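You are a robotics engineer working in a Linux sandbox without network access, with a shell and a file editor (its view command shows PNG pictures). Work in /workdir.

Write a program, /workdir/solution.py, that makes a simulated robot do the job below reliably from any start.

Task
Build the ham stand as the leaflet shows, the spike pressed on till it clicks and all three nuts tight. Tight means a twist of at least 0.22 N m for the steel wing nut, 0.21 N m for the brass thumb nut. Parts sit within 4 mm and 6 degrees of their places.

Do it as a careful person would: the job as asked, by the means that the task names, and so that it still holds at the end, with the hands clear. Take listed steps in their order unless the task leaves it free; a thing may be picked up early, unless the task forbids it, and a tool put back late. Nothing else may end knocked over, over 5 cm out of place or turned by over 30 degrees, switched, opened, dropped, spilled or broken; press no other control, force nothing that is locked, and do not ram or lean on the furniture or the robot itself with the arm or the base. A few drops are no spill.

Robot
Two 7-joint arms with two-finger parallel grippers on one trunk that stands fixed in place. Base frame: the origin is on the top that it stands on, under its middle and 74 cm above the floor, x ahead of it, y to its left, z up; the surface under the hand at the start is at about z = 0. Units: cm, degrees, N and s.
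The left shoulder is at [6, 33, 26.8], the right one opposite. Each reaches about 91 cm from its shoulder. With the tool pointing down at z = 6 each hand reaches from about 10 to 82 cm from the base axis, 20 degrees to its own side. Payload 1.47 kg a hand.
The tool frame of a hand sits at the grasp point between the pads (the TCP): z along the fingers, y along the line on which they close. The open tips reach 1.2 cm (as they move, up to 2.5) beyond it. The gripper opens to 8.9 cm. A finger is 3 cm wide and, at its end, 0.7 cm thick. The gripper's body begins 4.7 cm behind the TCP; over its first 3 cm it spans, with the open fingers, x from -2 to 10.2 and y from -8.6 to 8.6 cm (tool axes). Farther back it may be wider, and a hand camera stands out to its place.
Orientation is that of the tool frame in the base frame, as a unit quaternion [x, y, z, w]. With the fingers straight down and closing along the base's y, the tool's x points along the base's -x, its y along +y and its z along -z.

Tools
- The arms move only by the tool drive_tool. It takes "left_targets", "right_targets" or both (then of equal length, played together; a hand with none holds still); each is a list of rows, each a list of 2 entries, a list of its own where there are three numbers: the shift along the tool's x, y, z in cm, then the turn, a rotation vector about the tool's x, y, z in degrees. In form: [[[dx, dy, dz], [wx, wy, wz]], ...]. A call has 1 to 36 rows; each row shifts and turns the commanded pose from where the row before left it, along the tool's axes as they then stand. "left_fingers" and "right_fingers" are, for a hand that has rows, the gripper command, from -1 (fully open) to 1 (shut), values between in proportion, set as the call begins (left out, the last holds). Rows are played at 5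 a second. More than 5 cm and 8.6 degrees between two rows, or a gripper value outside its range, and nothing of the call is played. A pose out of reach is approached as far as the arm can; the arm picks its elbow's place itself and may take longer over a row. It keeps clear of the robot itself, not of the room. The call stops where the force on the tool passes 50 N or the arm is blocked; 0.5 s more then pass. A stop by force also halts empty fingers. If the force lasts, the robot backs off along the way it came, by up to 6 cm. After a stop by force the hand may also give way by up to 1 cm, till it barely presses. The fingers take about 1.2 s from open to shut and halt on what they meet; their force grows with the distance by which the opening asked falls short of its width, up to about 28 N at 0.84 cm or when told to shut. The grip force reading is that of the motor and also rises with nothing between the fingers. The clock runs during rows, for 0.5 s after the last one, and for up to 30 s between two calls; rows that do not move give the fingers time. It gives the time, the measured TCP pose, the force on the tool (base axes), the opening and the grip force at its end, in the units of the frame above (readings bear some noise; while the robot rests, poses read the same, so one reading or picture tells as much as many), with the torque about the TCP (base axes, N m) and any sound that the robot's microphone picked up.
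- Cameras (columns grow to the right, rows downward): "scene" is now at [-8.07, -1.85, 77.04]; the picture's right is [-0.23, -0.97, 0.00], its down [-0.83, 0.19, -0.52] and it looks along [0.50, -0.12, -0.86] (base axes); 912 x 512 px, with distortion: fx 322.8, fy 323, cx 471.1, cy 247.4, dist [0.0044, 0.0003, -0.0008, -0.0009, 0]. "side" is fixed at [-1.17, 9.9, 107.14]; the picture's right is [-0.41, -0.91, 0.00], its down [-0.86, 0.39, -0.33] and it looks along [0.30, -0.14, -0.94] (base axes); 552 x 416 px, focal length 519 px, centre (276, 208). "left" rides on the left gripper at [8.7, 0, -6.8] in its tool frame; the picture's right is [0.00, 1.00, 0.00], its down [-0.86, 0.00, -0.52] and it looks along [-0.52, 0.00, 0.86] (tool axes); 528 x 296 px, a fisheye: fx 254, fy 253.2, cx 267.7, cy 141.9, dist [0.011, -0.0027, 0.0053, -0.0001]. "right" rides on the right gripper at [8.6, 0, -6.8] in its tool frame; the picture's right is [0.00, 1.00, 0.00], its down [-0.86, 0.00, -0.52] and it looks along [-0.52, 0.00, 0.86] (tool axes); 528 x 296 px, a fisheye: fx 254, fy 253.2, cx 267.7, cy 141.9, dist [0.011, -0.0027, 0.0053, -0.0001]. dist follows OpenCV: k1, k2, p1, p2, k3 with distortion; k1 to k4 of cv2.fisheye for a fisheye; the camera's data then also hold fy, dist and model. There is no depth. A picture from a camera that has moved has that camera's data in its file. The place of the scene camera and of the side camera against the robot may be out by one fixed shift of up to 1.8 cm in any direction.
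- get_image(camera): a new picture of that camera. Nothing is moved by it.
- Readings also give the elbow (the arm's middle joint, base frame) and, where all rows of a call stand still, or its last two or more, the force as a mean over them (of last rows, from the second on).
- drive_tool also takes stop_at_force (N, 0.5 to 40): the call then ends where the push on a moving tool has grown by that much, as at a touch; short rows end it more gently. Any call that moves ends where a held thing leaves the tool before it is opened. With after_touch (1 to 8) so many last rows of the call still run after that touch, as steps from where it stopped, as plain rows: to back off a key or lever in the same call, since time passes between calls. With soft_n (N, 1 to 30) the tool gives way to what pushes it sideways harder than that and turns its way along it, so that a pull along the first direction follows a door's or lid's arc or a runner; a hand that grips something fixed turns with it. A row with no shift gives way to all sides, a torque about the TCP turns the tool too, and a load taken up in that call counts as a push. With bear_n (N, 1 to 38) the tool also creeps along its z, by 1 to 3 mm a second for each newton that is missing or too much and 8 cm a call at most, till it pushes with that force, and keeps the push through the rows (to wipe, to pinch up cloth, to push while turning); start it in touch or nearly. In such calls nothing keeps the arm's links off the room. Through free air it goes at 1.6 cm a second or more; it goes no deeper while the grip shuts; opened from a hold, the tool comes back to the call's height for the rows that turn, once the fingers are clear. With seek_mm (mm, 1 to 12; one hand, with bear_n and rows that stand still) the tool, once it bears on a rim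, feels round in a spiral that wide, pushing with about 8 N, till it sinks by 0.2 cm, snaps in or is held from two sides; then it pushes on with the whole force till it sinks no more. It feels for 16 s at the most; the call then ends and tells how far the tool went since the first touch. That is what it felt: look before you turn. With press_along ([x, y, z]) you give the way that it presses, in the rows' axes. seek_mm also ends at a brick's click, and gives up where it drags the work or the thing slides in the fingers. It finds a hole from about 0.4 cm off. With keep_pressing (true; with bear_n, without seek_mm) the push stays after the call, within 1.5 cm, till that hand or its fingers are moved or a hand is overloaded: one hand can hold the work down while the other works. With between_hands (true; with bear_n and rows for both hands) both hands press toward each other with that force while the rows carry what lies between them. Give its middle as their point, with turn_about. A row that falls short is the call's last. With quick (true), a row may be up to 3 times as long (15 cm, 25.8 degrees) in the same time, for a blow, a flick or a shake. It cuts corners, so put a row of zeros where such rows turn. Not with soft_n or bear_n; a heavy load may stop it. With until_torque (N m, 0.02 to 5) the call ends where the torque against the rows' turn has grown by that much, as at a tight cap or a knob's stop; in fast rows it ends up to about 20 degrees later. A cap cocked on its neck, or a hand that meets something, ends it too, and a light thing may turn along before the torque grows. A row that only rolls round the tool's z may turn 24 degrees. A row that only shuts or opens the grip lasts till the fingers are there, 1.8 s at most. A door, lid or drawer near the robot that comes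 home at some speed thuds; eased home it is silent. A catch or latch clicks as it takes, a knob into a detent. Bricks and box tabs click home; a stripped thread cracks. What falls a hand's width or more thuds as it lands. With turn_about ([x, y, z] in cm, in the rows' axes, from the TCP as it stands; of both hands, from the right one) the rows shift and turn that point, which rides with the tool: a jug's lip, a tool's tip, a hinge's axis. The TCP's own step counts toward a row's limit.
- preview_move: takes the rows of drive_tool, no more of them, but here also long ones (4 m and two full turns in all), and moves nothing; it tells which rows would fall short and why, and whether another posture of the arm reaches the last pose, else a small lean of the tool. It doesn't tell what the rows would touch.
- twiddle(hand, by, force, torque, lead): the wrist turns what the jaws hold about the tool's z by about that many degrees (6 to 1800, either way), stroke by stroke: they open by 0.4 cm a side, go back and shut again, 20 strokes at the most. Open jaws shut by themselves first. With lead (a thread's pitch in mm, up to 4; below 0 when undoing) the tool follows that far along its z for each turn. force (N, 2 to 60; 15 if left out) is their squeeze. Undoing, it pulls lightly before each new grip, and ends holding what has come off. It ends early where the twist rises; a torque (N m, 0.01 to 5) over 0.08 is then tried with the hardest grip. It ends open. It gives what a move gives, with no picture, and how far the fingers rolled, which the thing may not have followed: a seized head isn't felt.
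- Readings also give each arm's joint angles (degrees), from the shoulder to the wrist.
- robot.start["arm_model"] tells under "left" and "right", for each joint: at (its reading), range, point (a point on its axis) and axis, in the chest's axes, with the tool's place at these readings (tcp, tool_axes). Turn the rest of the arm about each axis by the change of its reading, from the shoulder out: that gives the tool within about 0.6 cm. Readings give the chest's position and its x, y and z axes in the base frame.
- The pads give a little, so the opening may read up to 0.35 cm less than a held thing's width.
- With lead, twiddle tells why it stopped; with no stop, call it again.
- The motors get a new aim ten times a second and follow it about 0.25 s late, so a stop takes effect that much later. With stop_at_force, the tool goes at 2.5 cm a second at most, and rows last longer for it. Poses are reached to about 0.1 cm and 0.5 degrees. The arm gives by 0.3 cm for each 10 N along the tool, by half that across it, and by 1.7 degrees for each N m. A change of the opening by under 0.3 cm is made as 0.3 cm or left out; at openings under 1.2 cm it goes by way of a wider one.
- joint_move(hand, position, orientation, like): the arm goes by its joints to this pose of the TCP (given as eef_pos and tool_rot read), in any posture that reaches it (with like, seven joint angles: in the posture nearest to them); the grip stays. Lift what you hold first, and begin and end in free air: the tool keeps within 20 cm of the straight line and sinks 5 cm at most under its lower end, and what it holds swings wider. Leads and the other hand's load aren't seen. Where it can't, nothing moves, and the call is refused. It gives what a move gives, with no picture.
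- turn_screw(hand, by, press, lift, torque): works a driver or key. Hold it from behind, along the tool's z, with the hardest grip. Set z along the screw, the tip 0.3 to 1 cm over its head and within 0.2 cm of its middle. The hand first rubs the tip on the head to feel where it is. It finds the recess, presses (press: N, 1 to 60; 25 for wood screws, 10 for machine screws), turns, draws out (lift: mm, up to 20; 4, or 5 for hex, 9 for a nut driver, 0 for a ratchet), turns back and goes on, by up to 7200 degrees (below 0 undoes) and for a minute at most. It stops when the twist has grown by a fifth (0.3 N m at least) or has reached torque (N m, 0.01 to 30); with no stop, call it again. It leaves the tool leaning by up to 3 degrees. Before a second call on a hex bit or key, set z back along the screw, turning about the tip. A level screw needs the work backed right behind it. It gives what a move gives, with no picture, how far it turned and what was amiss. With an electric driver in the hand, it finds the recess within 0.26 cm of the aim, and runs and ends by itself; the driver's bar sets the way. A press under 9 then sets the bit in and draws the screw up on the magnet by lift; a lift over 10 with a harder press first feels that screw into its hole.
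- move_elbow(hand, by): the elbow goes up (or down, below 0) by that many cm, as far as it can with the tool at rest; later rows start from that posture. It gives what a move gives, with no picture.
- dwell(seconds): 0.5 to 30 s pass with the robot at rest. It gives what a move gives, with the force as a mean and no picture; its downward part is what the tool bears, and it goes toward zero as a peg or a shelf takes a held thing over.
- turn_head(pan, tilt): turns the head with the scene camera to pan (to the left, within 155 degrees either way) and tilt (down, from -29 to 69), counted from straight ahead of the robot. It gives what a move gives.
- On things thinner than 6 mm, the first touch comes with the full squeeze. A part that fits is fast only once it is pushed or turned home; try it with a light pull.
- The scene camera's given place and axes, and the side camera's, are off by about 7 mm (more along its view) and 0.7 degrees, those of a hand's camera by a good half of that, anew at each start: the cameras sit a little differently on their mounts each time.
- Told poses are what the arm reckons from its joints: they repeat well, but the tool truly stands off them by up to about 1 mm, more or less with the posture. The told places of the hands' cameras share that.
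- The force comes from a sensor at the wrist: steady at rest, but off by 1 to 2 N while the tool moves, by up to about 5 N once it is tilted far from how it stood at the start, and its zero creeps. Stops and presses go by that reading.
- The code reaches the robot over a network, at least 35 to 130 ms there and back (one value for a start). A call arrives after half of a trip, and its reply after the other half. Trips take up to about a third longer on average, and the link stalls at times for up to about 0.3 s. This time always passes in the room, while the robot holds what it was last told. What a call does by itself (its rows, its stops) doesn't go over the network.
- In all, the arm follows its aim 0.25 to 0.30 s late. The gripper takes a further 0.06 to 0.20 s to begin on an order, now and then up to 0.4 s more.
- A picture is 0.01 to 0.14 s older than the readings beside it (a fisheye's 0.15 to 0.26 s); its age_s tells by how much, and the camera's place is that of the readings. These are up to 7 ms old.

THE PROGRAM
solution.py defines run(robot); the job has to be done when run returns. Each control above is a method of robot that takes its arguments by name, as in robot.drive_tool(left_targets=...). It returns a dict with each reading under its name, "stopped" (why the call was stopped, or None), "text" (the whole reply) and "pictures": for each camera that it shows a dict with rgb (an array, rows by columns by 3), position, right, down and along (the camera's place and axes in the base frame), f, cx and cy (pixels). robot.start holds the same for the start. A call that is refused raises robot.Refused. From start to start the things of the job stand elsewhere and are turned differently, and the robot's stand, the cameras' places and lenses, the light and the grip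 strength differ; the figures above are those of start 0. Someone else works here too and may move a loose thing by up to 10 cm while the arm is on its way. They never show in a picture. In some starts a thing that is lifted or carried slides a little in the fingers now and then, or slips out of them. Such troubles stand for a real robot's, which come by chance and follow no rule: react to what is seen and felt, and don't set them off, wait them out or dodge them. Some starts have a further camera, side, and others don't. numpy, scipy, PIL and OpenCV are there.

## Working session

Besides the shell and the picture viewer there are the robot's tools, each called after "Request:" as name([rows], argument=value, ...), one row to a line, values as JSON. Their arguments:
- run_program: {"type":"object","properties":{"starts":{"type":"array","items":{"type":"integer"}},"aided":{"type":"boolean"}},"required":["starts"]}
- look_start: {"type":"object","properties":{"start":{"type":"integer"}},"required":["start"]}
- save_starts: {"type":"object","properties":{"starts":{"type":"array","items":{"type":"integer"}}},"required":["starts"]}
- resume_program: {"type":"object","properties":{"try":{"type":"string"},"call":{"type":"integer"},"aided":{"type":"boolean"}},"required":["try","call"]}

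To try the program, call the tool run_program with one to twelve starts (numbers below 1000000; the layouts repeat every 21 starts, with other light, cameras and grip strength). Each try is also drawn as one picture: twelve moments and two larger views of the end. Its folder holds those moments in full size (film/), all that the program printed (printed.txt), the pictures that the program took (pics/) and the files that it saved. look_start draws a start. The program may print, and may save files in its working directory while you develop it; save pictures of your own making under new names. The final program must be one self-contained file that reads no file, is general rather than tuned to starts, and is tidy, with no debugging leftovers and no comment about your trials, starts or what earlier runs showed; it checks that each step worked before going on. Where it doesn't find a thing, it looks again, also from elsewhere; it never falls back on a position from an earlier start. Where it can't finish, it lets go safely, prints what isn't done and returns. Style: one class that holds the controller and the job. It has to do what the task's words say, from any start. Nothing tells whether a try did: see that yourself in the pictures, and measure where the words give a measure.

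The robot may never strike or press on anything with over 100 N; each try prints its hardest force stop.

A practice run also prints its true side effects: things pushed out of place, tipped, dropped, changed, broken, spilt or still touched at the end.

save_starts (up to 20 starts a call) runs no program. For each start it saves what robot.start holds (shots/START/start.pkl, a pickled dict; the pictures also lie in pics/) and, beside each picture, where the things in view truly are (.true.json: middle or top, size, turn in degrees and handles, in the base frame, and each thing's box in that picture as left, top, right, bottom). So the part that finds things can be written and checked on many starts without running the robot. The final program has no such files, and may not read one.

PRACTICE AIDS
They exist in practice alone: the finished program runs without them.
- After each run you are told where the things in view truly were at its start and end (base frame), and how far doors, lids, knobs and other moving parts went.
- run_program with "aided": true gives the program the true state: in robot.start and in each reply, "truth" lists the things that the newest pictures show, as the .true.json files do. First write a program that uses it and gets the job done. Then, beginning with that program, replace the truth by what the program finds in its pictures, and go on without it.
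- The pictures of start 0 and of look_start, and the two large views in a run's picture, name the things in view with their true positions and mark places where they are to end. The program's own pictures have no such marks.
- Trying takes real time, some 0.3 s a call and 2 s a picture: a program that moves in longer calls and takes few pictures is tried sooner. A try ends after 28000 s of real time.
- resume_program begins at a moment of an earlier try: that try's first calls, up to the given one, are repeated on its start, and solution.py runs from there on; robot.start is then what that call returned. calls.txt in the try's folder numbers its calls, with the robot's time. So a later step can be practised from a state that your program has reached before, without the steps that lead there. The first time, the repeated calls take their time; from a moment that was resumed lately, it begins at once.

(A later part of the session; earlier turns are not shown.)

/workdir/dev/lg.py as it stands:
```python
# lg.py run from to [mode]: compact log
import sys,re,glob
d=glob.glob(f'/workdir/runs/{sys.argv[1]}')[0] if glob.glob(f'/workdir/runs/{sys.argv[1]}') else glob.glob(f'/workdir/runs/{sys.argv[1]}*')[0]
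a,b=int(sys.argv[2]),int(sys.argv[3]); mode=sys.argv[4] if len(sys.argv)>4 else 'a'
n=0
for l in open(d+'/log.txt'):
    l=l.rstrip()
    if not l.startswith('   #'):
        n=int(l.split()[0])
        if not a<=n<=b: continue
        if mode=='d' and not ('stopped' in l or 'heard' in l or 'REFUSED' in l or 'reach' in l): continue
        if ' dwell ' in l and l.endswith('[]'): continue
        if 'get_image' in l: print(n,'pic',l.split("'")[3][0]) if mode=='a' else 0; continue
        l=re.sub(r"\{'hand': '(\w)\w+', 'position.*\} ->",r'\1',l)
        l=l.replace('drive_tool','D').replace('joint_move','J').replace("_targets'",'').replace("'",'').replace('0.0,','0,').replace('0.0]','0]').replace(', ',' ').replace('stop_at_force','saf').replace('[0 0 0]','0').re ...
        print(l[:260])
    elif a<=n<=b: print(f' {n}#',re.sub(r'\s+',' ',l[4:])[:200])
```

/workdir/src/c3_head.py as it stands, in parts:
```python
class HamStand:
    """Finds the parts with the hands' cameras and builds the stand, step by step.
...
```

```bash
cd /workdir; python3 dev/lg.py 023_start2 757 1250 d | grep -v "preview_move" | grep -v "confirm board" | cut -c1-170 | head -170
```

```text
 757#  held upright 0.87 [0.84 0.95] [ 0.05 -0.04 -0.09] [ 0.29 0.3 -0.19]
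 762#  held upright 0.72 [0.46 0.95] [-0.05 -0.08 -0.03] [ 0.24 -0.14 0.18]
 765#  held upright 0.72 [0.34 0.95] [0.03 0.01 0.02] [-0.04 0.06 0.02]
 767#  aimed [0.01 0.02 2.09] [0.01 0.04 0.07] F[ 0.3 0.8 -3.6]
 768#  sunk [0. 0.05 0.06] [0.13 0.04 0.07] F[-1.3 0.1 2.8]
 770#  held upright 0.75 [0.39 0.95] [-0.01 -0.02 0.01] [0.02 0.04 0.05]
 770#  seen [-0.02 0.03 0.06] [0.15 0.03 0.01] F[-0.9 0.5 2.9]
 770#  [cp in4 call 770]
 774#  confirm upright 0.84 [0.62 1. ] [-0.02 0.01 -0.02] [ 0.22 0.03 -0.07]
 774#  [cp done4 call 774]
 774#  plan brace right True 3.9 1.6 [ 25.78 -33.05 1.57]
 781#  confirm brace 0.93 [0.77 1. ] [ 0.05 0.19 -0.02] [-0.03 -0.02 -0.69]
 784#  confirm brace 0.92 [0.71 1. ] [-0. 0. 0.01] [ 0.04 -0.04 -0.11]
 786#  gripped 1.58 1.6 27.7 [0.5 1. 0.6]
 789#  held brace 0.95 [0.78 0.75] [-0.16 0.02 0. ] [ 0.01 -2.88 0.14]
 796#  held brace 0.72 [0.94 0.85] [ 0.23 0.04 -0.16] [-0.15 1.87 0.07]
 799#  held brace 0.79 [0.88 0.85] [0.03 0.02 0.04] [-0.12 0.44 0.01]
 801#  aimed [-0.11 0.05 1.73] [ 0.12 0.27 -0.16] F[ 0.1 0.6 -0.2]
 803#  sunk [-0.15 0.02 1.46] [-0. 0.84 0.07] F[-0.8 1.1 5.6]
 805#  held brace 0.84 [0.86 0.88] [ 0.03 0.02 -0.07] [0.04 0.31 0.06]
 805#  seen [-0.2 0.04 1.51] [-0.02 1.15 0.05] F[-0.8 1.2 5.6]
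 808#  held brace 0.79 [0.89 0.85] [-0.01 -0.05 -0.06] [ 0.25 -0.53 -0.3 ]
 811#  held brace 0.79 [0.93 0.85] [ 0.01 0. -0. ] [-0.08 -0.12 -0.04]
 813#  aimed [-0.04 0.04 1.8 ] [ 0.18 -0.09 -0.1 ] F[-0.1 0.6 -0.1]
 814#  sunk [-0.01 0.05 0.02] [ 0.25 -0.66 -0.01] F[-1.6 0.1 8.6]
 816#  held brace 0.74 [0.83 0.76] [-0.15 -0.01 0. ] [-0.07 -0.56 -0.01]
 816#  seen [0.14 0.03 0.07] [ 0.31 -1.21 0.05] F[-1.7 0.4 8.2]
 816#  [cp in5 call 816]
 820#  confirm brace 0.91 [0.85 0.97] [0.01 0.19 0.02] [-0.08 0.01 -0.14]
 820#  [cp done5 call 820]
 820#  plan brace right True 3.4 1.6 [ 25.78 -41.51 1.62]
 827#  confirm brace 0.92 [0.75 1. ] [-0.14 0.17 -0.03] [0.03 0.03 0.51]
 830#  confirm brace 0.93 [0.69 1. ] [-0.02 0.02 -0. ] [ 0.03 0.07 -0.02]
 832#  gripped 1.58 1.6 28.1 [0. 0.6 0.6]
 835#  held brace 0.94 [0.78 0.79] [-0.06 -0.02 -0.12] [-0.02 -1.26 -0.04]
 839#  held brace 0.82 [0.67 0.79] [ 0.03 0.03 -0.05] [-0.01 0.32 0.1 ]
 842#  held brace 0.83 [0.71 0.79] [ 0.01 -0.03 -0.03] [ 0.1 0.01 -0.16]
 844#  aimed [0.04 0.03 1.95] [ 0.17 -0.33 0.14] F[ 0.2 0. -0.1]
 846#  sunk [-0.01 0.02 0.03] [0.16 0.15 0.14] F[-0.7 0.7 3.8]
 848#  held brace 0.89 [0.62 0.68] [-0.08 0.01 -0.02] [-0.03 -0.35 0.03]
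 848#  seen [-0.07 0.04 0.07] [0. 0.52 0.08] F[-0.3 1. 3.5]
 848#  [cp in6 call 848]
 852#  confirm brace 0.62 [0.72 0.94] [ 0.05 -0.04 -0.02] [ 0.09 -0. 0.06]
 852#  [cp done6 call 852]
 852#  plan saddle right True 1.6 3.4 [ 25.73 -37.23 18. ]
 859#  confirm saddle 0.88 [0.94 1. ] [ 0.09 0.01 -0.03] [ 0.07 -0.06 0.12]
 862#  confirm saddle 0.84 [0.93 1. ] [-0.02 0.01 0.03] [ 0.15 0.04 -0.04]
 864#  gripped 3.4 3.4 27.6 [0.3 0.6 0. ]
 867#  held saddle 0.90 [0.93 0.96] [0.05 0.02 0.01] [ 0.01 0.06 -0.11]
 872#  held saddle 0.82 [0.82 0.96] [ 0.02 -0.01 0. ] [-0.03 0.01 -0.1 ]
 872#  confirm upright 0.90 [0.65 0.14] [ 0.09 0.01 -0. ] [0.25 0.36 0.14]
 875#  held saddle 0.84 [0.85 0.96] [-0.05 -0.01 -0.01] [ 0.1 -0.05 -0.02]
 875#  confirm upright 0.73 [0.68 0.14] [-0.56 0.3 0. ] [-1.37 0.55 -1.25]
 877#  aimed [-0.12 -0.17 7.89] [ 0.17 -0.25 -0.05] F[ 0.1 0.6 -0.1]
 879#  sunk [-0.13 -0.16 7.43] [-0.86 -0.14 -0.05] F[0.8 0.5 4.7]
 881#  held saddle 0.82 [0.81 0.96] [ 0.02 -0.01 -0.02] [ 0.06 -0.02 0.03]
 881#  confirm upright 0.94 [0.66 0.15] [ 0.5 -0.23 0. ] [ 1.4 -0.71 0.59]
 881#  seen [-0.06 -0.05 7.44] [-2.28 0.63 -0.67] F[0.8 0.5 4.8]
 884#  held saddle 0.85 [0.81 0.96] [-0.01 0. 0.01] [-0.02 -0.06 0.06]
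 884#  confirm upright 0.83 [0.67 0.15] [ 0.05 -0.17 0. ] [ 0.07 -0.55 0.33]
 887#  held saddle 0.83 [0.85 0.96] [ 0.01 0.01 -0.02] [-0.03 0.06 -0.03]
 887#  confirm upright 0.86 [0.65 0.14] [-0.16 -0.08 0. ] [-0.41 -0.27 -0.07]
 889#  aimed [-0.01 -0.03 7.8 ] [-0.09 0.26 0.08] F[ 0.2 0.7 -0.2]
 893#  sunk [0.01 0.22 0.21] [-0.09 -0.31 -0.15] F[-1.1 0.6 6. ]
 895#  held saddle 0.86 [0.83 0.61] [ 0.01 -0.01 0.04] [-0.09 -0.02 -0.08]
 895#  confirm upright 0.76 [0.72 0.07] [0.17 0.15 0.03] [ 0.26 0.65 -0.56]
 895#  seen [-0.04 0.15 0.15] [-0.37 -1.04 0.49] F[-1.4 0.4 6.1]
 895#  [cp in7 call 895]
 899#  confirm saddle 0.82 [0.84 0.87] [0.1 0.01 0.06] [-0.1 -0.05 0.1 ]
 899#  [cp done7 call 899]
 899#  plan spacer right True 1.3 1.8 [ 21.46 -37.14 19.21]
 905#  confirm spacer 0.81 [0.75 1. ] [-0.02 0. 0. ] [-0.03 -0. 0. ]
 908#  confirm spacer 0.83 [0.79 1. ] [ 0.03 -0.04 0.03] [ 0.02 -0.01 0. ]
 910#  gripped 1.75 1.8 28.2 [0.1 1. 0.5]
 913#  held spacer 0.98 [0.67 0.95] [-0.01 -0.01 -0.09] [ 0.12 -0.02 -0.04]
 918#  held spacer 1.00 [0.51 0.95] [ 0.05 0. -0.02] [ 0.03 -0.16 -0.01]
 918#  confirm upright 0.71 [0. 0.] [ 0.07 -0.05 -0. ] [-0.07 0.05 0.05]
 921#  held spacer 0.97 [0.5 0.95] [0.01 0. 0.02] [ 0.03 0.06 -0.01]
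 921#  confirm upright 0.55 [0. 0.] [ 0. -0.08 -0.01] [-0.03 -0.18 0.04]
 923#  aimed [0.07 0.05 6.67] [ 0.15 -0.32 0.25] F[-0.3 0.5 -0.5]
 925#  sunk [ 0.05 -0.02 0.12] [ 0.04 -0.32 0.25] F[-1.1 0.9 3.4]
 927#  held spacer 0.92 [0.23 0.59] [-0.02 -0. -0.01] [-0.01 0.29 0. ]
 927#  confirm upright 0.64 [0. 0.] [-0. -0.07 -0.04] [ 0.24 -0.17 0.33]
 927#  seen [0. 0.05 0.19] [ 0.2 -0.17 -0.08] F[-0.9 0.6 3.5]
 927#  [cp in8 call 927]
 931#  confirm spacer 0.92 [0.19 0.64] [-0.07 0. 0.01] [-0.08 0.05 -0. ]
 931#  [cp done8 call 931]
 931#  plan spacer right True 0.6 1.8 [ 30.09 -37.41 19.22]
 937#  confirm spacer 0.88 [0.74 1. ] [-0.09 -0.04 0.03] [ 0.03 -0. -0. ]
 940#  confirm spacer 0.87 [0.71 1. ] [0.06 0.02 0.03] [ 0.01 0.04 -0. ]
 942#  gripped 1.68 1.8 27.5 [0. 1. 0.4]
 945#  held spacer 1.00 [0.03 0.86] [ 0.08 0.01 -0.07] [ 0.12 0.18 -0. ]
 950#  held spacer 0.97 [0.25 0.91] [-0. -0.02 -0.03] [ 0.06 -0.12 0. ]
 950#  confirm upright 0.92 [0.73 0.54] [-0.08 0.19 -0.01] [-0.23 0.41 0.07]
 953#  held spacer 0.97 [0.2 0.91] [-0.02 0.01 -0.03] [ 0.05 0.1 -0. ]
 953#  confirm upright 0.90 [0.74 0.57] [ 0. 0.02 -0.01] [ 0.02 0.05 -0.17]
 955#  aimed [-0.04 0.06 6.73] [-0.13 0.18 -0.31] F[ 0. 0.8 -0.6]
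 958#  sunk [0.01 0.09 0.24] [-0.24 0.06 -0.31] F[1.2 0.4 3.3]
 960#  held spacer 0.79 [0. 0.45] [-0.08 0.02 0.02] [ 0. -0.8 -0. ]
 960#  confirm upright 0.88 [0.84 0.65] [-0.1 -0.07 -0.01] [-0.15 -0.12 0.17]
 960#  seen [0. 0.05 0.25] [-0.89 0.19 -0.48] F[1.1 0.4 3.4]
 963#  held spacer 0.90 [0.25 0.91] [ 0.12 0.01 -0.02] [-0.07 0.48 0. ]
 963#  confirm upright 0.87 [0.74 0.61] [ 0.11 0.02 -0.01] [ 0.17 0.01 -0.04]
 966#  held spacer 1.00 [0.18 0.91] [-0.01 -0.01 0.03] [-0.04 0.19 -0. ]
 966#  confirm upright 0.95 [0.76 0.59] [-0.01 0.03 -0.03] [-0.09 0.08 0.09]
 968#  aimed [-0.05 -0.04 6.64] [ 0.16 -0.12 -0.07] F[ 0. 0.8 -0.4]
 970#  sunk [-0.01 0.06 0.28] [-0.07 -0.12 -0.07] F[-0.9 0.5 7.4]
 972#  held spacer 0.79 [0. 0.32] [-0.03 -0.01 0. ] [-0.2 -0.37 -0. ]
 972#  confirm upright 0.90 [0.86 0.65] [-0.03 -0.02 -0.01] [ 0.07 -0.06 0.11]
 972#  seen [-0.02 0.09 0.28] [-0.51 -0.27 -0.18] F[-0.5 0.5 7.5]
 975#  held spacer 0.94 [0.25 0.91] [ 0.03 0.02 -0.04] [0.13 0.16 0. ]
 975#  confirm upright 0.87 [0.78 0.61] [0.03 0.07 0.01] [ 0.02 0.15 -0.25]
 978#  held spacer 0.98 [0.26 0.91] [ 0.01 -0.01 -0.01] [ 0.03 -0.17 0. ]
 978#  confirm upright 0.87 [0.76 0.61] [-0.01 -0.02 -0.02] [ 0.01 -0.12 -0.13]
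 980#  aimed [ 0.06 -0. 6.58] [0.03 0.21 0.2 ] F[-0.1 0.8 -0.2]
 982#  sunk [0. 0.12 0.33] [0.25 0.21 0.2 ] F[0.1 1.1 7.5]
 984#  held spacer 0.89 [0. 0.41] [-0.05 0.01 0.02] [-0.09 -0.26 -0. ]
 984#  confirm upright 0.89 [0.84 0.65] [ 0.01 -0.02 -0.01] [0.1 0. 0.24]
 984#  seen [0.01 0.09 0.32] [-0.11 0.12 -0.04] F[0. 1.3 7.6]
 987#  held spacer 0.98 [0.19 0.91] [ 0.03 -0.02 0.01] [-0. 0.15 -0. ]
 987#  confirm upright 0.83 [0.76 0.57] [-0.04 -0.02 0. ] [-0.2 -0.1 0. ]
 990#  held spacer 0.89 [0.16 0.91] [ 0.02 -0.02 -0.01] [ 0. 0.29 -0. ]
 990#  confirm upright 0.93 [0.77 0.57] [-0.06 0.02 0.01] [-0.13 0.04 0.13]
 992#  aimed [-0.03 0.08 6.76] [ 0.1 0.29 -0.17] F[-0.1 0.8 -0.5]
 994#  sunk [-0.01 0.16 0.3 ] [-0.13 0.06 -0.17] F[-1.2 1.7 7.3]
 996#  held spacer 0.81 [0. 0.5] [-0.05 0.01 0.01] [-0.07 -0.45 -0. ]
 996#  confirm upright 0.93 [0.85 0.65] [ 0.04 -0.04 0.01] [0.04 0.06 0.02]
 996#  seen [-0.05 0.09 0.28] [-0.62 -0.08 -0.18] F[-0.8 1.6 6.9]
 999#  held spacer 1.00 [0.23 0.91] [ 0.04 0. -0.02] [0.07 0.23 0. ]
 999#  confirm upright 0.90 [0.76 0.62] [ 0.08 0.03 -0. ] [ 0.2 -0.07 0.19]
 1002#  held spacer 0.98 [0.19 0.91] [ 0.02 0. -0. ] [ 0.07 -0.07 0. ]
 1002#  confirm upright 0.85 [0.76 0.57] [ 0.01 0.02 -0. ] [-0.03 0.04 -0.24]
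 1004#  aimed [-0.06 -0.07 6.7 ] [-0.05 -0.14 0.32] F[-0.1 0.9 -0.5]
 1007#  sunk [-0.06 0.05 0.33] [ 0.18 -0.13 0.21] F[1.1 0.2 7.1]
 1009#  held spacer 0.78 [0. 0.32] [-0.06 -0. 0.02] [-0.13 -0.31 -0. ]
 1009#  confirm upright 0.91 [0.84 0.67] [-0.06 0.02 -0.01] [ 0.09 -0.04 -0.02]
 1009#  seen [-0.03 0.07 0.3 ] [-0.21 -0.22 0.23] F[1.4 0.3 7.1]
 1012#  held spacer 0.98 [0.17 0.91] [ 0.02 -0. -0.02] [0.08 0.21 0. ]
 1012#  confirm upright 0.93 [0.76 0.55] [-0.02 -0.04 -0.01] [-0.17 -0.02 0.43]
 1015#  held spacer 0.96 [0.18 0.91] [0.01 0. 0.02] [ 0.1 -0.18 0. ]
 1015#  confirm upright 0.88 [0.76 0.57] [-0. -0.01 -0. ] [0.03 0.01 0.1 ]
 1017#  aimed [0.19 0.07 6.65] [-0.04 -0.03 -0.3 ] F[-0.1 0.9 -0.2]
 1019#  sunk [0.2 0.14 6.52] [ 0.19 -0.03 -0.3 ] F[-0.8 0.9 7.1]
 1021#  held spacer 0.94 [0.21 0.91] [-0.01 -0.01 -0. ] [-0.01 -0.11 -0. ]
 1021#  confirm upright 0.91 [0.75 0.61] [ 0.06 0.06 -0. ] [ 0.06 0.12 -0.32]
 1021#  seen [0.18 0.09 6.52] [ 0.03 -0.16 0.01] F[-0.7 0.9 7.1]
 1024#  held spacer 0.99 [0.21 0.91] [ 0.02 0. -0. ] [0.11 0.37 0. ]
 1024#  confirm upright 0.90 [0.76 0.61] [ 0.01 -0.06 -0. ] [ 0.16 -0.09 0.33]
 1027#  held spacer 0.98 [0.2 0.91] [ 0.02 0. -0.02] [-0. -0.11 -0. ]
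 1027#  confirm upright 0.92 [0.77 0.58] [-0.03 0. -0.02] [-0.19 0.01 -0.16]
 1029#  aimed [-0.17 0.16 6.64] [-0.27 0.13 -0.04] F[ 0.2 1. -0.4]
 1030#  sunk [-0.2 0.25 6.56] [ 0.31 -0.1 -0.16] F[-1. 1. 7.4]
 1032#  held spacer 0.98 [0.16 0.91] [-0. 0.01 -0. ] [ 0.02 -0.08 0. ]
 1032#  confirm upright 0.90 [0.75 0.62] [0.01 0.01 0. ] [-0.02 0.01 0.08]
 1032#  seen [-0.18 0.23 6.56] [ 0.36 -0.21 -0.24] F[-0.8 0.7 8.7]
 1035#  held spacer 0.94 [0.19 0.91] [-0.01 0. -0.01] [-0.08 -0.07 -0. ]
 1035#  confirm upright 0.92 [0.77 0.61] [-0.05 -0.04 0.03] [-0.09 -0.15 -0.06]
 1038#  held spacer 0.98 [0.17 0.91] [ 0.01 -0.02 -0.01] [-0.07 0.19 -0. ]
 1038#  confirm upright 0.88 [0.76 0.55] [0.04 0.05 0.01] [ 0.08 0.14 -0.05]
 1040#  aimed [ 0.05 -0.15 6.72] [-0.2 -0.12 -0.01] F[-0.2 1. -0.8]
 1042#  sunk [ 0.03 -0.05 6.54] [ 0.26 -0.24 -0.01] F[-0.7 0.5 8.2]
 1044#  held spacer 0.98 [0.21 0.91] [-0.02 0.02 0.01] [-0. -0.2 0. ]
 1044#  confirm upright 0.85 [0.77 0.57] [ 0.03 -0.03 0.01] [-0.01 -0.04 0.05]
 1044#  seen [ 0.03 -0.1 6.52] [ 0.07 -0.08 -0.06] F[-0.8 0.5 8.3]
 1045#  SETBACK the spacer does not go onto its seat
 1049#  held spacer 0.97 [0.23 0.91] [ 0.02 0.01 -0.01] [0.04 0.01 0. ]
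 1049#  plan spacer right True 0.1 1.8 [ 30.09 -37.28 19.11]
 1054#  held spacer 1.00 [0.45 0.91] [-0.05 0.05 -0.01] [ 0.03 -0.06 0. ]
 1054#  confirm upright 0.81 [0.82 0.6 ] [-0.03 -0.04 -0.01] [-0.14 -0. -0.11]
 1057#  held spacer 0.96 [0.35 0.95] [0.02 0.02 0.02] [-0.04 -0.21 0. ]
```

```bash
cd /workdir; python3 dev/lg.py 023_start2 1057 1300 d | grep -v "preview_move" | cut -c1-170 | awk '/done9/{f=1} f' | head -40; ls runs/023_start2/cp_done9.pkl; grep -n "cp done9" runs/023_start2/log.txt
```

```text
 1174#  [cp done9 call 1174]
 1174#  plan clamp bar right True 0.9 2.8 [ 25.89 -37.19 22.82]
 1180#  confirm clamp bar 0.91 [0.93 1. ] [ 0.13 0. -0.02] [-0.07 0. 0. ]
 1183#  confirm clamp bar 0.93 [0.94 1. ] [-0. -0.02 -0.01] [-0.08 -0.01 -0.04]
 1185#  gripped 2.81 2.8 27.7 [-0.3 0.7 0.3]
 1188#  held clamp bar 0.82 [0.92 0.96] [-0.09 0.05 0.12] [ 0.01 -0.72 -0.07]
 1193#  held clamp bar 0.84 [0.72 0.96] [ 0.02 -0.05 -0.01] [-0.08 0.03 -0.01]
 1193#  confirm upright 0.93 [0. 0.] [-0.13 -0.1 0. ] [-0.32 0.03 -0.07]
 1196#  held clamp bar 0.84 [0.77 0.95] [-0.02 -0.03 -0.02] [-0.03 0.13 0.03]
 1196#  confirm upright 0.00 [0. 0.] [-0.39 -0.28 0. ] [-0.06 -0.19 0.01]
 1196#  SETBACK the board is no longer where it was
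 1200#  held clamp bar 0.81 [0.76 0.96] [ 0.02 0.02 -0.02] [0.02 0.04 0. ]
 1283#  plan clamp bar right True 0.2 2.8 [ 25.89 -37.3 22.82]
 1287#  held clamp bar 0.86 [0.73 0.96] [-0.02 0. 0.04] [-0. -0.18 0.09]
 1287#  confirm upright 0.00 [0. 0.] [-0.35 0.04 0. ] [-1.35 0.07 -0.08]
 1287#  SETBACK the board is no longer where it was
 1291#  held clamp bar 0.83 [0.72 0.96] [ 0.01 0.01 -0.01] [ 0.03 -0.23 -0.11]
runs/023_start2/cp_done9.pkl
1811:   # [cp done9 call 1174]
```

```bash
cd /workdir; python3 dev/lg.py 023_start3 100 260 d | grep -v "preview_move" | cut -c1-200 | head -60; echo ======; python3 dev/lg.py 023_start5 100 420 d | grep -v "preview_move" | grep -v "confirm board"| cut -c1-230 | head -90
```

```text
 102#  held cradle 0.68 [0.82 0.36] [ 0.02 0.03 -0.02] [-0.04 -0.11 0.14]
 102#  confirm board 0.92 [0.96 0.59] [ 0.04 0.03 -0. ] [ 0.15 -0.19 0.09]
 105#  held cradle 0.70 [0.84 0.36] [-0.01 0. 0.03] [ 0.14 -0.08 0.01]
 105#  confirm board 0.92 [0.96 0.48] [-0.01 -0.02 -0.01] [ 0.05 -0.07 -0.04]
 107#  aimed [0.08 0.04 1.6 ] [0.27 0.13 0.02] F[ 0.2 -0.1 -1.2]
 108#  sunk [0.02 0.12 0.03] [0.74 0.34 0.01] F[-0.5 -1. 3. ]
 110#  held cradle 0.74 [0.91 0.35] [0.08 0.02 0.07] [ 0.35 0.98 -0.44]
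 110#  confirm board 0.93 [0.9 0.38] [0. 0.02 0.01] [-0.02 0.02 -0.01]
 110#  seen [ 0.03 0.03 -0.05] [-0.23 0. 0.49] F[-0.6 -0.9 3. ]
 110#  [cp in0 call 110]
 114#  confirm cradle 0.93 [0.91 0.92] [-0.03 0.01 0. ] [-0.01 0.06 0.24]
 114#  [cp done0 call 114]
 114#  plan spike left False 7.5 1.6 [38. 44. 0.21]
 124#  confirm spike 0.56 [0.81 1. ] [ 0.16 -0.09 -0.01] [-0.54 0.01 -0. ]
 127#  confirm spike 0.47 [0.87 1. ] [ 0.04 -0.08 -0.01] [ 1.83 -0. 0. ]
 129#  gripped 1.61 1.6 27.8 [ 1.3 0.1 -1.1]
 132#  held spike 0.67 [0.5 1. ] [-0.08 -0.04 0.2 ] [-0.04 12.69 0.03]
 138#  held spike 0.61 [0.04 1. ] [-0.06 -0.01 -0.06] [-0.02 -0.11 0.02]
140 t=206.9 D {left: 12x[[0.04 0 0.09] 0] saf: 2} -> [38.07 45.96 2.84] [0.7 -0.3 0] [0.04 0.05 -0.01] 1.61 [stopped in row 8 (left hand): the force on the tool changed by as much as was asked]
 140#  set down 0.0193569606889957
 144#  confirm spike 0.45 [0.72 1. ] [0.03 0.28 0. ] [ 0.02 0. -0. ]
 144#  plan spike left False 1.0 1.6 [42. 44. 0.]
 149#  confirm spike 0.58 [0. 1.] [ 0.05 -0.24 -0. ] [ 0.01 -0.02 0. ]
 152#  confirm spike 0.67 [1. 1.] [-0.03 -0.01 0.02] [ 0.02 -0.01 0. ]
 154#  gripped 1.61 1.6 27.8 [-0.2 -0.2 0. ]
 157#  held spike 0.89 [1. 1.] [-0.03 0.03 0. ] [ 0.03 0.8 -0. ]
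 161#  held spike 0.85 [1. 1.] [-0.01 0.04 0.01] [-0.01 0.19 -0. ]
163 t=235.2 D {left: 12x[[0 0 0.1] 0] saf: 2} -> [42.06 44.02 2.8] [0 -0.3 0.4] [0.03 -0.02 0] 1.61 [stopped in row 10 (left hand): the force on the tool changed by as much as was asked]
 163#  set down -0.06866544219328675
 167#  confirm spike 0.48 [1. 1.] [0.07 0.02 0. ] [ 0. -0.01 -0. ]
 167#  plan spike left False 0.7 1.6 [42. 44. 0.]
 172#  confirm spike 0.56 [0.9 1. ] [-0.01 -0. -0. ] [ 0.03 0. -0. ]
 175#  confirm spike 0.61 [1. 1.] [0.02 0. 0.01] [ 0.01 -0. 0. ]
 177#  gripped 1.61 1.6 28.1 [-0.3 -0.4 0.1]
 180#  held spike 0.89 [1. 1.] [-0.12 0.05 0.03] [ 0.15 -0.26 -0. ]
 182#  held spike 0.85 [1. 1.] [-0.01 0.02 0.01] [-0.02 0.09 -0. ]
184 t=259.0 D {left: 13x[[0 0 0.09] 0] saf: 2} -> [42.18 44.1 2.9] [-0.3 -0.1 0.3] [0.03 -0.03 0] 1.61 [stopped in row 11 (left hand): the force on the tool changed by as much as was asked]
 184#  set down 0.0036444377270486014
 188#  confirm spike 0.59 [1. 1.] [0.01 0.01 0.01] [ 0.01 -0.01 -0. ]
 188#  plan spike left False 0.7 1.6 [42. 44. 0.]
 193#  confirm spike 0.56 [0.52 1. ] [ 0. -0. 0.01] [ 0. -0.02 0. ]
 196#  confirm spike 0.60 [0.96 1. ] [ 0.02 -0.03 0.01] [-0.02 0.01 0. ]
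 198#  gripped 1.56 1.6 28.1 [-0.5 -0.3 0.4]
 201#  held spike 0.91 [0.99 1. ] [-0.03 0.04 0.01] [ 0.1 0.52 -0. ]
 205#  held spike 0.89 [1. 1.] [-0.01 0.02 0.04] [ 0.13 -0.44 -0. ]
207 t=285.2 D {left: 13x[[0 0 0.09] 0] saf: 2} -> [42.08 44.08 2.86] [-0.6 -0.2 0.4] [0.03 -0.05 0] 1.56 [stopped in row 10 (left hand): the force on the tool changed by as much as was asked]
 207#  set down -0.04124139981613494
 211#  confirm spike 0.57 [1. 1.] [0.11 0.05 0.01] [ 0.03 -0.01 0. ]
 211#  plan spike left False 0.7 1.6 [42. 44. 0.]
 216#  confirm spike 0.64 [1. 1.] [-0. -0.05 0.01] [-0. -0.02 0. ]
 219#  confirm spike 0.78 [1. 1.] [ 0.02 -0.02 0.02] [ 0.05 -0.01 0. ]
 221#  gripped 1.56 1.6 27.8 [-0.3 -0.2 0.3]
222 t=303.8 D {left: 6x[[0 0 -0.83] 0]} -> [42.15 43.98 7.83] [-0.5 -0.4 0] [0.05 -0.06 0] 0.0 [stopped in row 6 (left hand): the held thing left the tool]
 224#  SETBACK the spike has left the fingers
 236#  found spike 0.53 [42.37 46.89 0.91] -0.0
======
 100#  aimed [-0.05 -0.13 1.49] [-0.12 0.24 0.32] F[-0.2 0. -2.1]
 101#  sunk [ 0.01 -0.07 0.01] [-0.58 0.13 0.32] F[ 1.2 -0.3 2.3]
 103#  held cradle 0.84 [0.93 0.87] [-0.04 -0.03 -0.01] [ 0.45 0.11 -0.04]
 103#  seen [ 0.02 -0.02 -0.01] [-0.8 -0.17 0.31] F[2.7 0.7 0.8]
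 103#  [cp in0 call 103]
 107#  confirm cradle 0.88 [0.94 0.87] [-0.09 -0.06 -0.01] [0.01 0.14 0.32]
 107#  [cp done0 call 107]
 107#  plan spike right False 7.8 1.6 [58. 24. 0.27]
 113#  confirm spike 0.61 [0.94 1. ] [ 0.17 0.04 -0.01] [ 2.17 -0. 0. ]
 116#  confirm spike 0.65 [0.92 1. ] [-0. -0.01 0. ] [-0.2 -0.01 0. ]
 118#  gripped 1.6 1.6 27.5 [ 0.3 0.2 -0.2]
119 t=159.3 D {right: 6x[[-0.07 0 -0.83] 0]} -> [42.5 22.81 7.82] [-0.1 -0.2 -0.1] [0.03 -0.01 -0.01] 0.0 [stopped in row 6 (right hand): the held thing left the tool]
 121#  SETBACK the spike has left the fingers
 137#  found spike 0.57 [43.09 21.07 0.88] -0.0
 137#  plan spike right False 7.8 1.6 [58. 24. 0.27]
 145#  confirm spike 0.66 [1. 1.] [-0.03 -0.03 0. ] [-5.06 -0.02 0. ]
 148#  confirm spike 0.49 [0.94 1. ] [-0.17 0.07 0. ] [-3.52 -0.01 0.01]
 150#  gripped 1.6 1.6 27.7 [ 0. -0.1 0.1]
 153#  held spike 0.89 [0.23 1. ] [-0.23 0.01 -0.47] [ 0. -21.82 -0.06]
 159#  held spike 0.80 [0. 1.] [-0.34 0.01 0.31] [0. 0.75 0.01]
160 t=212.9 D {right: 5x[[-0.86 0 0.25] [-0.02 4.21 -0.01]] saf: 8} -> [56.2 24.02 4.44] [0.3 0.2 1.0] [0.01 0.01 -0.07] 1.6 [stopped in row 5 (right hand): the force on the tool changed by as much as was asked]
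161 t=213.9 D {right: 13x[[-0.09 0 0.01] 0] saf: 2} -> [56.18 24.05 4.42] [-0.2 0.3 0.3] [0.01 -0.02 -0.06] 1.6 [stopped in row 2 (right hand): the force on the tool changed by as much as was asked]
 161#  set down 1.339464803638913
 165#  confirm spike 0.72 [1. 1.] [-0.15 0.07 0.01] [-0.01 -0.02 -0. ]
 165#  plan spike left True 0.9 1.6 [26.52 6.34 3.53]
 173#  confirm spike 0.86 [1. 1.] [-0.12 -0. 0.01] [-0.02 -0.03 0. ]
 176#  confirm spike 0.81 [1. 1.] [-0.03 0.01 0.03] [-0.03 -0.01 -0. ]
 178#  gripped 1.6 1.6 27.5 [-0.1 -0.2 0. ]
 181#  held spike 0.98 [1. 1.] [ 0.01 -0.03 0.02] [ 0.06 -0.39 0. ]
182 t=240.8 J l [52.69 16.7 11.9] [-1.4 -7.3 3.2] [0.73 -0.18 0.01] 0.0 [stopped (left hand): the held thing left the tool]
 182#  SETBACK the left arm was stopped: stopped (left hand): the held thing left the tool; the commanded pose is now the measured one
 194#  found spike 0.51 [58.99 18.1 -0.01] 1.0
 228#  found spike 0.45 [58.23 18.09 0.77] -0.0
 237#  found spike 0.54 [57.96 18.02 0.76] -0.0
 273#  found spike 0.45 [58.05 18.38 0.73] -0.0
 282#  found spike 0.59 [57.99 17.91 0.84] -0.0
 282#  plan spike left False 8.0 1.6 [58. 28. 0.27]
 287#  confirm spike 0.74 [0.97 1. ] [-0.05 0.08 -0. ] [ 4.38 -0. 0.01]
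 290#  confirm spike 0.70 [0.85 1. ] [ 0.23 -0.02 0.01] [0.93 0. 0. ]
 292#  gripped 1.6 1.6 27.8 [0. 0. 0.2]
 295#  held spike 0.89 [0.31 1. ] [-0.22 0.05 -0.41] [ 0.01 -21.43 -0.04]
 300#  held spike 0.76 [0.07 1. ] [-0.11 0.02 0.04] [ 0.04 0.14 -0.12]
301 t=389.3 D {left: 5x[[-0.88 -0.02 0.29] [-0.02 4.21 0.04]] saf: 8} -> [58.1 29.52 4.32] [-0.3 -0.9 1.3] [0.15 -0.12 0.02] 1.6 [stopped in row 5 (left hand): the force on the tool changed by as much as was asked]
302 t=390.4 D {left: 13x[[-0.09 0 0.01] 0] saf: 2} -> [58.12 29.51 4.3] [-0.3 -0.4 0.1] [0.07 -0.12 0] 1.6 [stopped in row 3 (left hand): the force on the tool changed by as much as was asked]
 302#  set down 1.4514112169844002
 306#  confirm spike 0.67 [0.34 1. ] [ 0.06 0.6 -0. ] [-0.01 -0.01 -0. ]
 306#  plan spike left True 0.9 1.6 [26.52 6.34 3.53]
 312#  confirm spike 0.76 [1. 1.] [-0.02 -0.48 0. ] [ 0.04 -0. 0. ]
 315#  confirm spike 0.86 [1. 1.] [-0.01 0. 0.02] [-0.03 -0. -0. ]
 317#  gripped 1.56 1.6 27.5 [0. 0. 0.1]
 320#  held spike 0.98 [1. 1.] [-0.14 0.02 -0.05] [-0.01 0.1 0. ]
 325#  held spike 0.88 [1. 1.] [ 0.02 0. -0.04] [ 0.01 -0.15 0. ]
 328#  held spike 0.80 [1. 1.] [ 0.05 -0.02 -0.06] [-0.02 -0.64 -0. ]
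 330#  aimed [0.01 0.05 1.25] [-0.21 0.18 -0.17] F[ 0.1 -0.2 -0.2]
 332#  sunk [-0.02 -0.04 0.23] [-0.09 0.07 -0.29] F[-1.8 -0.1 4.6]
 334#  held spike 0.77 [1. 1.] [-0.03 -0.01 -0.03] [-0.01 -0.85 -0. ]
 334#  seen [-0.02 -0.01 0.25] [ 0.72 0.03 -0.31] F[-1.9 0. 4.6]
 334#  [cp in1 call 334]
342 t=436.6 D {left: 11x[[0 0 0.1] 0] saf: 3} -> [26.44 6.19 9.27] [0.1 0 0.6] [0 0 0.01] 0.0 [stopped in row 9 (left hand): the force on the tool changed by as much as was asked]
343 t=439.5 D {left: 14x[[0 0 0.06] 0] saf: 12} -> [26.52 6.09 9.27] [0.3 0 2.5] [0.02 0.03 0.01] 0.0 [stopped in row 12 (left hand): the force on the tool changed by as much as was asked]
 343#  press [ 0.09 -0.17 3.35] [0.3 0. 2.5] False
344 t=442.5 D {left: 14x[[0 0 0.06] 0] saf: 12} -> [26.53 6.09 9.27] [-0.1 0.2 1.5] [0.01 0.03 0] 0.0 [stopped in row 13 (left hand): the force on the tool changed by as much as was asked]
 344#  press [ 0.1 -0.17 3.35] [-0.1 0.2 1.5] False
345 t=445.4 D {left: 14x[[0 0 0.06] 0] saf: 12} -> [26.5 6.07 9.28] [0.1 -0.1 2.2] [0.02 0.01 0.01] 0.0 [stopped in row 12 (left hand): the force on the tool changed by as much as was asked]
 345#  press [ 0.09 -0.2 3.36] [ 0.1 -0.1 2.2] False
346 t=452.4 D {left: 32x[[0 0 0.06] 0] saf: 38} -> [26.82 5.8 9.17] [-0.5 0.4 2.1] [0.03 0.03 0] 0.0 [heard: snap stopped in row 32 (left hand): the force on the tool changed by as much as was asked]
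 346#  press [ 0.4 -0.46 3.25] [-0.5 0.4 2.1] True
 347#  [cp done1 call 347]
 347#  plan brass thumb nut right False 3.5 3.06 [14. 20. 0.]
 356#  confirm brass thumb nut 0.96 [0.8 1. ] [0.03 0.05 0.03] [-0.01 -0.06 -3.56]
 359#  confirm brass thumb nut 0.97 [0.81 1. ] [-0.01 0. 0.02] [ 0.01 -0.05 0.43]
 361#  gripped 2.96 3.06 27.7 [ 0.7 0.7 -0.1]
 364#  held brass thumb nut 0.92 [0.71 0.95] [-0.07 0. -0.03] [-0.06 -0.47 -0.07]
 369#  held brass thumb nut 0.91 [0.76 0.95] [ 0.05 0. -0.02] [-0.08 0.74 -0.04]
371 t=493.6 D {right: 12x[[0.03 0 0.1] 0] saf: 2} -> [14.35 19.69 3.13] [-0.1 0.3 0.5] [-0.1 -0.02 0.01] 2.96 [stopped in row 8 (right hand): the force on the tool changed by as much as was asked]
 371#  set down 0.08008272418393671
 375#  confirm brass thumb nut 0.98 [0.76 1. ] [-0.03 0.03 0.01] [-0. -0.02 5.17]
 375#  plan brass thumb nut right True 3.7 3.06 [26.47 -1.04 3.5 ]
 381#  confirm brass thumb nut 0.92 [0.67 1. ] [ 0.07 -0. 0.02] [-0. -0.04 0.81]
 384#  confirm brass thumb nut 0.97 [0.74 1. ] [-0. -0.04 0.01] [-0. -0.04 -0.76]
 386#  gripped 3.2 3.06 28.1 [0.5 0.5 0. ]
 389#  held brass thumb nut 1.00 [0.78 0.98] [-0.02 0.01 -0. ] [-0.03 0.02 -0.01]
394 t=518.6 D {right: 4x[0 [0 0 -22.5]]} -> [26.47 -1.03 9.67] [0.6 0.5 -0.1] [-0.09 0.08 0] 0.0 [stopped in row 4 (right hand): the held thing left the tool]
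 396#  SETBACK the brass thumb nut has left the fingers
```

```bash
cd /workdir; n=$(grep "cp done5" runs/023_start4/log.txt | sed 's/.*call //;s/\]//'); python3 dev/lg.py 023_start4 $n $((n+62)) a | grep -v "preview_move" | grep -v "confirm board"| cut -c1-200 | head -80; echo; grep -h "# held" runs/023_start[2345]/log.txt | wc -l;  python3 dev/lg.py 023_start2 420 500 d | grep -i "50 N" | head -2 | cut -c1-400
```

```text
482 pic r
 482#  confirm brace 0.84 [0.83 0.94] [-0.09 0.03 -0.01] [-0.08 -0.05 -0.1 ]
 482#  [cp done5 call 482]
 482#  plan brace right True 4.5 1.6 [ 26.22 -15.39 1.64]
483 t=690.3 D {right: 1x[0 0] right_fingers: 0.2800899887514061} -> [26.01 -4.6 14.75] [1.5 0.1 0.1] [-0.02 0.21 -0.1] 3.19 []
484 t=692.1 J r [31.87 3.66 24.1] [0.8 0.5 0.3] [-0.01 0.08 0.01] 3.19 []
485 t=694.0 J r [39.95 -24.14 21.09] [0.1 0.1 0.8] [-0.04 0.01 0] 3.19 []
486 t=695.9 J r [30.05 -42.84 16.25] [-0.5 -0.2 0.9] [-0.01 -0.05 -0.03] 3.19 []
487 t=696.9 J r [30.45 -41.55 11.35] [-0.5 -0.2 0.9] [-0.01 -0.06 -0.03] 3.19 []
490 pic r
 490#  confirm brace 0.92 [0.74 1. ] [ 0.18 0.29 -0.01] [0.02 0.03 0.58]
491 t=700.5 D {right: 3x[[-0.09 -0.02 1.37] [-0.1 -0.05 -0.15]] saf: 6} -> [30.95 -40.38 7.46] [-0.5 -0.5 1.4] [0 -0.06 -0.02] 3.19 []
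493 pic r
 493#  confirm brace 0.91 [0.74 0.88] [-0. -0.14 0.05] [-0.08 0.04 0.08]
494 t=703.5 D {right: 6x[[0.02 -0.02 0.5] [0 0 -0]] saf: 6} -> [31.28 -39.8 4.55] [-0.8 -0.3 1.4] [-0.02 -0.1 -0.03] 3.19 []
495 t=704.9 D {right: 1x[0 0] right_fingers: 1.0} -> [31.28 -39.8 4.54] [-0.8 -0.3 1.3] [-0.02 -0.1 -0.03] 1.6 []
 495#  gripped 1.6 1.6 28.3 [-0.8 -0.3 1.3]
496 t=706.5 D {right: 5x[[-0.26 0 -0.97] 0]} -> [31.27 -39.83 9.59] [-0.7 -0.4 0.7] [0 -0.09 -0.03] 1.6 []
498 pic r
 498#  held brace 0.86 [0.68 0.5 ] [-0.09 -0. -0.06] [ 0.01 -0.49 -0.01]
499 t=708.8 J r [31.32 -39.8 14.58] [-0.2 -0.6 1.1] [0.01 -0.02 -0.02] 1.6 []
500 t=710.7 J r [26.25 -16.88 10.21] [-0.3 0 0.6] [-0.06 -0.05 -0.02] 1.6 []
503 pic r
 503#  held brace 0.88 [0.89 0.5 ] [-0.07 -0.03 0.01] [ 0.05 -1.39 -0.1 ]
504 t=713.4 D {right: 4x[[0.05 0.05 0.38] [-0.03 0.46 -0.05]] saf: 8} -> [26.1 -16.74 8.69] [-0.1 -0.1 0.8] [-0.04 -0.04 -0.01] 1.6 []
506 pic r
 506#  held brace 1.00 [0.68 0.53] [-1.03 0.01 0.75] [ -0.07 -22.16 0.03]
 506#  SETBACK the brace has shifted in the fingers
507 t=716.6 D {left: 1x[0 0] left_fingers: -0.07761529808773893} -> [36.61 38.4 47.27] [0.7 -0.5 0.1] [0.09 0.12 -0.01] 4.8 []
508 t=718.8 D {right: 4x[[-0.17 0 -0.73] 0]} -> [26.02 -16.73 11.63] [-0.1 0.1 0.4] [-0.06 -0.03 -0.01] 1.6 []
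509 t=720.4 D {right: 4x[[-0.17 0.01 -0.73] 0]} -> [26.03 -16.76 14.7] [-0.4 0 0.4] [-0.05 -0.07 -0.03] 1.6 []
510 t=721.8 D {right: 4x[[-0.17 0 -0.73] 0]} -> [26.05 -16.79 17.61] [-0.2 -0.1 0.5] [-0.04 -0.04 -0.02] 1.6 []
511 t=723.2 D {right: 4x[[-0.17 0 -0.73] 0]} -> [26.05 -16.75 20.66] [-0.1 0 0.8] [-0.06 -0.02 -0.03] 1.6 []
513 pic r
 513#  held brace 0.98 [0.88 0.5 ] [-0.05 0.01 -0.05] [-0.06 0.3 0.01]
 513#  plan brace right False 0.4 1.6 [ 38. -44. 0.]
514 t=726.4 J r [37.47 -44.49 10.57] [0.7 0.4 -0.3] [-0.07 0.11 0] 1.6 []
517 pic r
 517#  held brace 0.96 [0.93 0.5 ] [ 0.05 0. -0.02] [-0.03 0.42 -0.01]
518 t=729.9 D {right: 5x[[-0.13 0 0.85] [0 0 0]] saf: 8} -> [37.47 -44.5 6.29] [0.9 0 0.1] [-0.01 0.12 -0.02] 1.6 []
519 t=733.1 D {right: 13x[[-0.01 0 0.09] 0] saf: 2} -> [37.44 -44.49 5.4] [0.9 0.1 0.7] [-0.02 0.15 -0.02] 1.6 [stopped in row 13 (right hand): the force on the tool changed by as much as was asked]
 519#  set down -0.2212371340290251
520 t=734.3 D {right: 1x[0 0] right_fingers: 0.2800899887514061} -> [37.44 -44.49 5.4] [1.0 0.1 0.4] [-0.03 0.13 -0.02] 3.19 []
521 t=735.9 D {right: 5x[[0.01 0 -1.39] 0]} -> [38.17 -43.78 12.31] [1.3 0.4 0.4] [-0.08 0.18 -0.02] 3.19 []
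523 pic r
 523#  confirm brace 0.27 [0.23 1. ] [-0.34 -0.13 -0. ] [ 0.01 -0. 0.09]
524 t=738.9 D {right: 1x[0 0] right_fingers: -1.0} -> [38.16 -43.8 12.26] [1.3 0.4 0.2] [-0.07 0.18 -0.02] 8.83 []
525 t=740.6 J r [33.82 -51.08 22.93] [0.1 0 0.7] [-0.04 0 -0.02] 8.83 []
527 pic r
528 t=744.5 J r [46.07 -43.99 22.98] [0.7 0.3 0.6] [-0.06 0.09 -0.01] 8.83 []
530 pic r
531 t=748.6 J r [33.82 -37.0 22.91] [0.5 -0.1 0.8] [0.01 0.06 -0.02] 8.83 []
533 pic r
 533#  found brace 0.42 [ 41.49 -40.34 -0.08] 1.0
534 t=752.1 D {left: 1x[0 0] left_fingers: -1.0} -> [36.62 38.4 47.26] [0.7 -0.7 0.1] [0.13 0.12 0] 8.88 []
535 t=753.8 J l [49.86 45.44 38.26] [0.7 -0.4 1.6] [0.08 0.18 -0.01] 8.88 []
536 t=755.5 J l [56.23 53.24 29.81] [-0.1 0.3 2.2] [-0.04 0.16 -0.07] 8.88 []
538 pic l
539 t=758.4 J l [56.12 12.58 29.74] [-0.1 -0.5 1.9] [0.16 0.14 -0.01] 8.88 []
541 pic l
542 t=761.3 J l [34.03 32.95 30.77] [0.6 -0.7 1.8] [0.15 0.19 0.02] 8.88 []
544 pic l

240
450 t=661.7 D {left: 32x[[0 0 0.06] 0] saf: 38} -> [26.49 -9.26 8.24] [2.0 -1.3 0.3] [-0.06 0 -0.01] 0.0 [stops so far: 1 the hardest at 50 N stopped in row 32 (left hand): the force on the tool passed its limit at 50 N (the readings are from after the stop)]
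487 t=706.4 D {left: 11x[[0 0 0.1] 0] saf: 3} -> [25.99 -8.5 9.25] [0.1 0.2 0.5] [-0.01 0.02 0] 0.0 [stops so far: 1 the hardest at 50 N stopped in row 10 (left hand): the force on the tool changed by as much as was asked]
```

```bash
cd /workdir; cat dev/off.py dev/t2.py dev/par.sh; ls runs | grep -E "^00[678]" | tr '\n' ' '; ls runs/006_start0 | head -30
```

```text
# offline harness: the class on recorded pictures
import sys,pickle,glob,time,os
def source(extra=()):
    return ''.join(open('/workdir/'+f).read() for f in ['src/a_geom.py','src/b_robot.py','src/c_parts.py','src/c2_pictures.py','src/c3_head.py','src/d_arm.py','src/e_vision.py','src/f_plan.py',*extra])
exec(source())
exec(open('/workdir/dev/lib.py').read().split('\n',2)[2])
class Fake:
    def get_image(s,camera): return {'pictures':{camera:s.p}}
def offline(d):
    r=Fake(); r.start=pickle.load(open(d+'/start.pkl','rb')); return HamStand(r)
def replay(j,f):
    p,rd,_=pickle.load(open(f,'rb')); j.robot.p=p; j.readings.update(rd); j.settled=True
    return j.look('left' if np.linalg.norm(np.array(rd['left_eef_pos'])-p['position'])<np.linalg.norm(np.array(rd['right_eef_pos'])-p['position']) else 'right')
def new(kind,at=None): return Record(kind=kind,shape=kind.shape,pose=at,hand=None,grip=None,host=None,seat=None)
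def err(kind,A,B):
    m=kind.shape.middle[None]; a=min(gap_between(A,B@s)[1] for s in kind.symmetries)
    if kind is SPIKE: a=np.degrees(np.arccos(np.clip(A[:3,2]@B[:3,2],-1,1)))
    return np.linalg.norm(carry(A,m)-carry(B,m)),a

def truemap(j,tr):
    for t in tr:
        k=TN[t['name']]; next(u for u in j.things if u.kind is k and u.pose is None).pose=truepose(t)
from off import *
cv2.setNumThreads(1)
REST=(2,2,.05,.2,.2,20)
def run(n):
    d=survey_dir(n); j=offline(d); tr=survey_truth(n); t0=time.time()
    V=[replay(j,f) for f in sorted(glob.glob(d+'/sv_*.pkl'))]
    j.find_table(V); out=[]
    for group in ([BOARD],[LEAFLET],[UPRIGHT],[CUP],[THUMB_NUT],[CRADLE],[SADDLE,BRACE,BRACE],[BAR],[WING_NUT,WING_NUT,SPIKE,SPACER,SPACER]):
        S=[(s,k,T) for k in {id(k):k for k in group}.values() for s,T in j.sightings(new(k),V,k.rests[:1])]
        S.sort(key=lambda x:-x[0]); todo=list(group); taken=[]
        for s,k,T in S:
            m=carry(T,k.shape.middle[None])[0]
            if not any(k is u for u in todo) or any(np.linalg.norm(m-o)<2.2 for o in taken): continue
            todo.pop([u is k for u in todo].index(True)); taken.append(m); th=new(k,T); j.things.append(th)
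            if k is BOARD:
                for h in HANDS:
                    th.pose,f=j.fit(th,th.pose,[v for v in V if v.hand==h],(.7,.7,.01,.05,.05,2),(8,6,4,3,2,2),mount=True)
                j.calibrated=set(HANDS)
                for v in V: v.shades=[]
            e=min(err(k,th.pose,truepose(t)) for t in tr if TN[t['name']] is k)
            rival=max([s2 for s2,k2,T2 in S if k2 is k and min(err(k,T2,truepose(t))[0] for t in tr if TN[t['name']] is k)>2.5],default=0)
            out.append(f"{k.name[:3]} {s*100:.0f}/{rival*100:.0f}"+(f" !!{e[0]:.1f},{e[1]:.0f}" if e[0]>.8 or (e[1]>14 and k not in(SPACER,THUMB_NUT)) else ''))
        out+=['MISSING '+k.name for k in todo]
    print(n,f'{time.time()-t0:.0f}s',j.table.half.round(),' '.join(out),flush=True)
for n in sys.argv[1:]: run(int(n))
export OMP_NUM_THREADS=1 OPENBLAS_NUM_THREADS=1; cd /workdir/dev
(python3 $1 0 1 2 3 4 5 6 7 8 9 10 > ../tmp/a.txt 2>&1 & python3 $1 11 12 13 14 15 16 17 18 19 20 > ../tmp/b.txt 2>&1; wait); cat ../tmp/a.txt ../tmp/b.txt
006_start0 006_start8 007_start1 007_start10 007_start11 007_start2 007_start3 007_start4 007_start5 007_start6 007_start7 007_start9 008_start12 008_start13 008_start14 008_start15 008_start16 008_start17 008_start18 008_start19 008_start20 calls.txt
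film
film.png
pics
printed.txt
solution.py
start.pkl
sv_left0.pkl
sv_left1.pkl
sv_left2.pkl
sv_left3.pkl
sv_left4.pkl
sv_right0.pkl
sv_right1.pkl
sv_right2.pkl
sv_right3.pkl
sv_right4.pkl
```

```bash
cd /workdir/dev; sed -i "s#'src/f_plan.py',\*extra#'src/f_plan.py','src/g_track.py','src/h_job.py',*extra#" off.py; cat >> off.py <<'E'
HamStand.debug=lambda s,*a: print('   #',*a) if os.environ.get('V') else None
E
python3 ov.py a.png 3 2 "(60,296,130,400)" 1 023_start4 498 503 506 513 517 523
```

```text
(no output)
```

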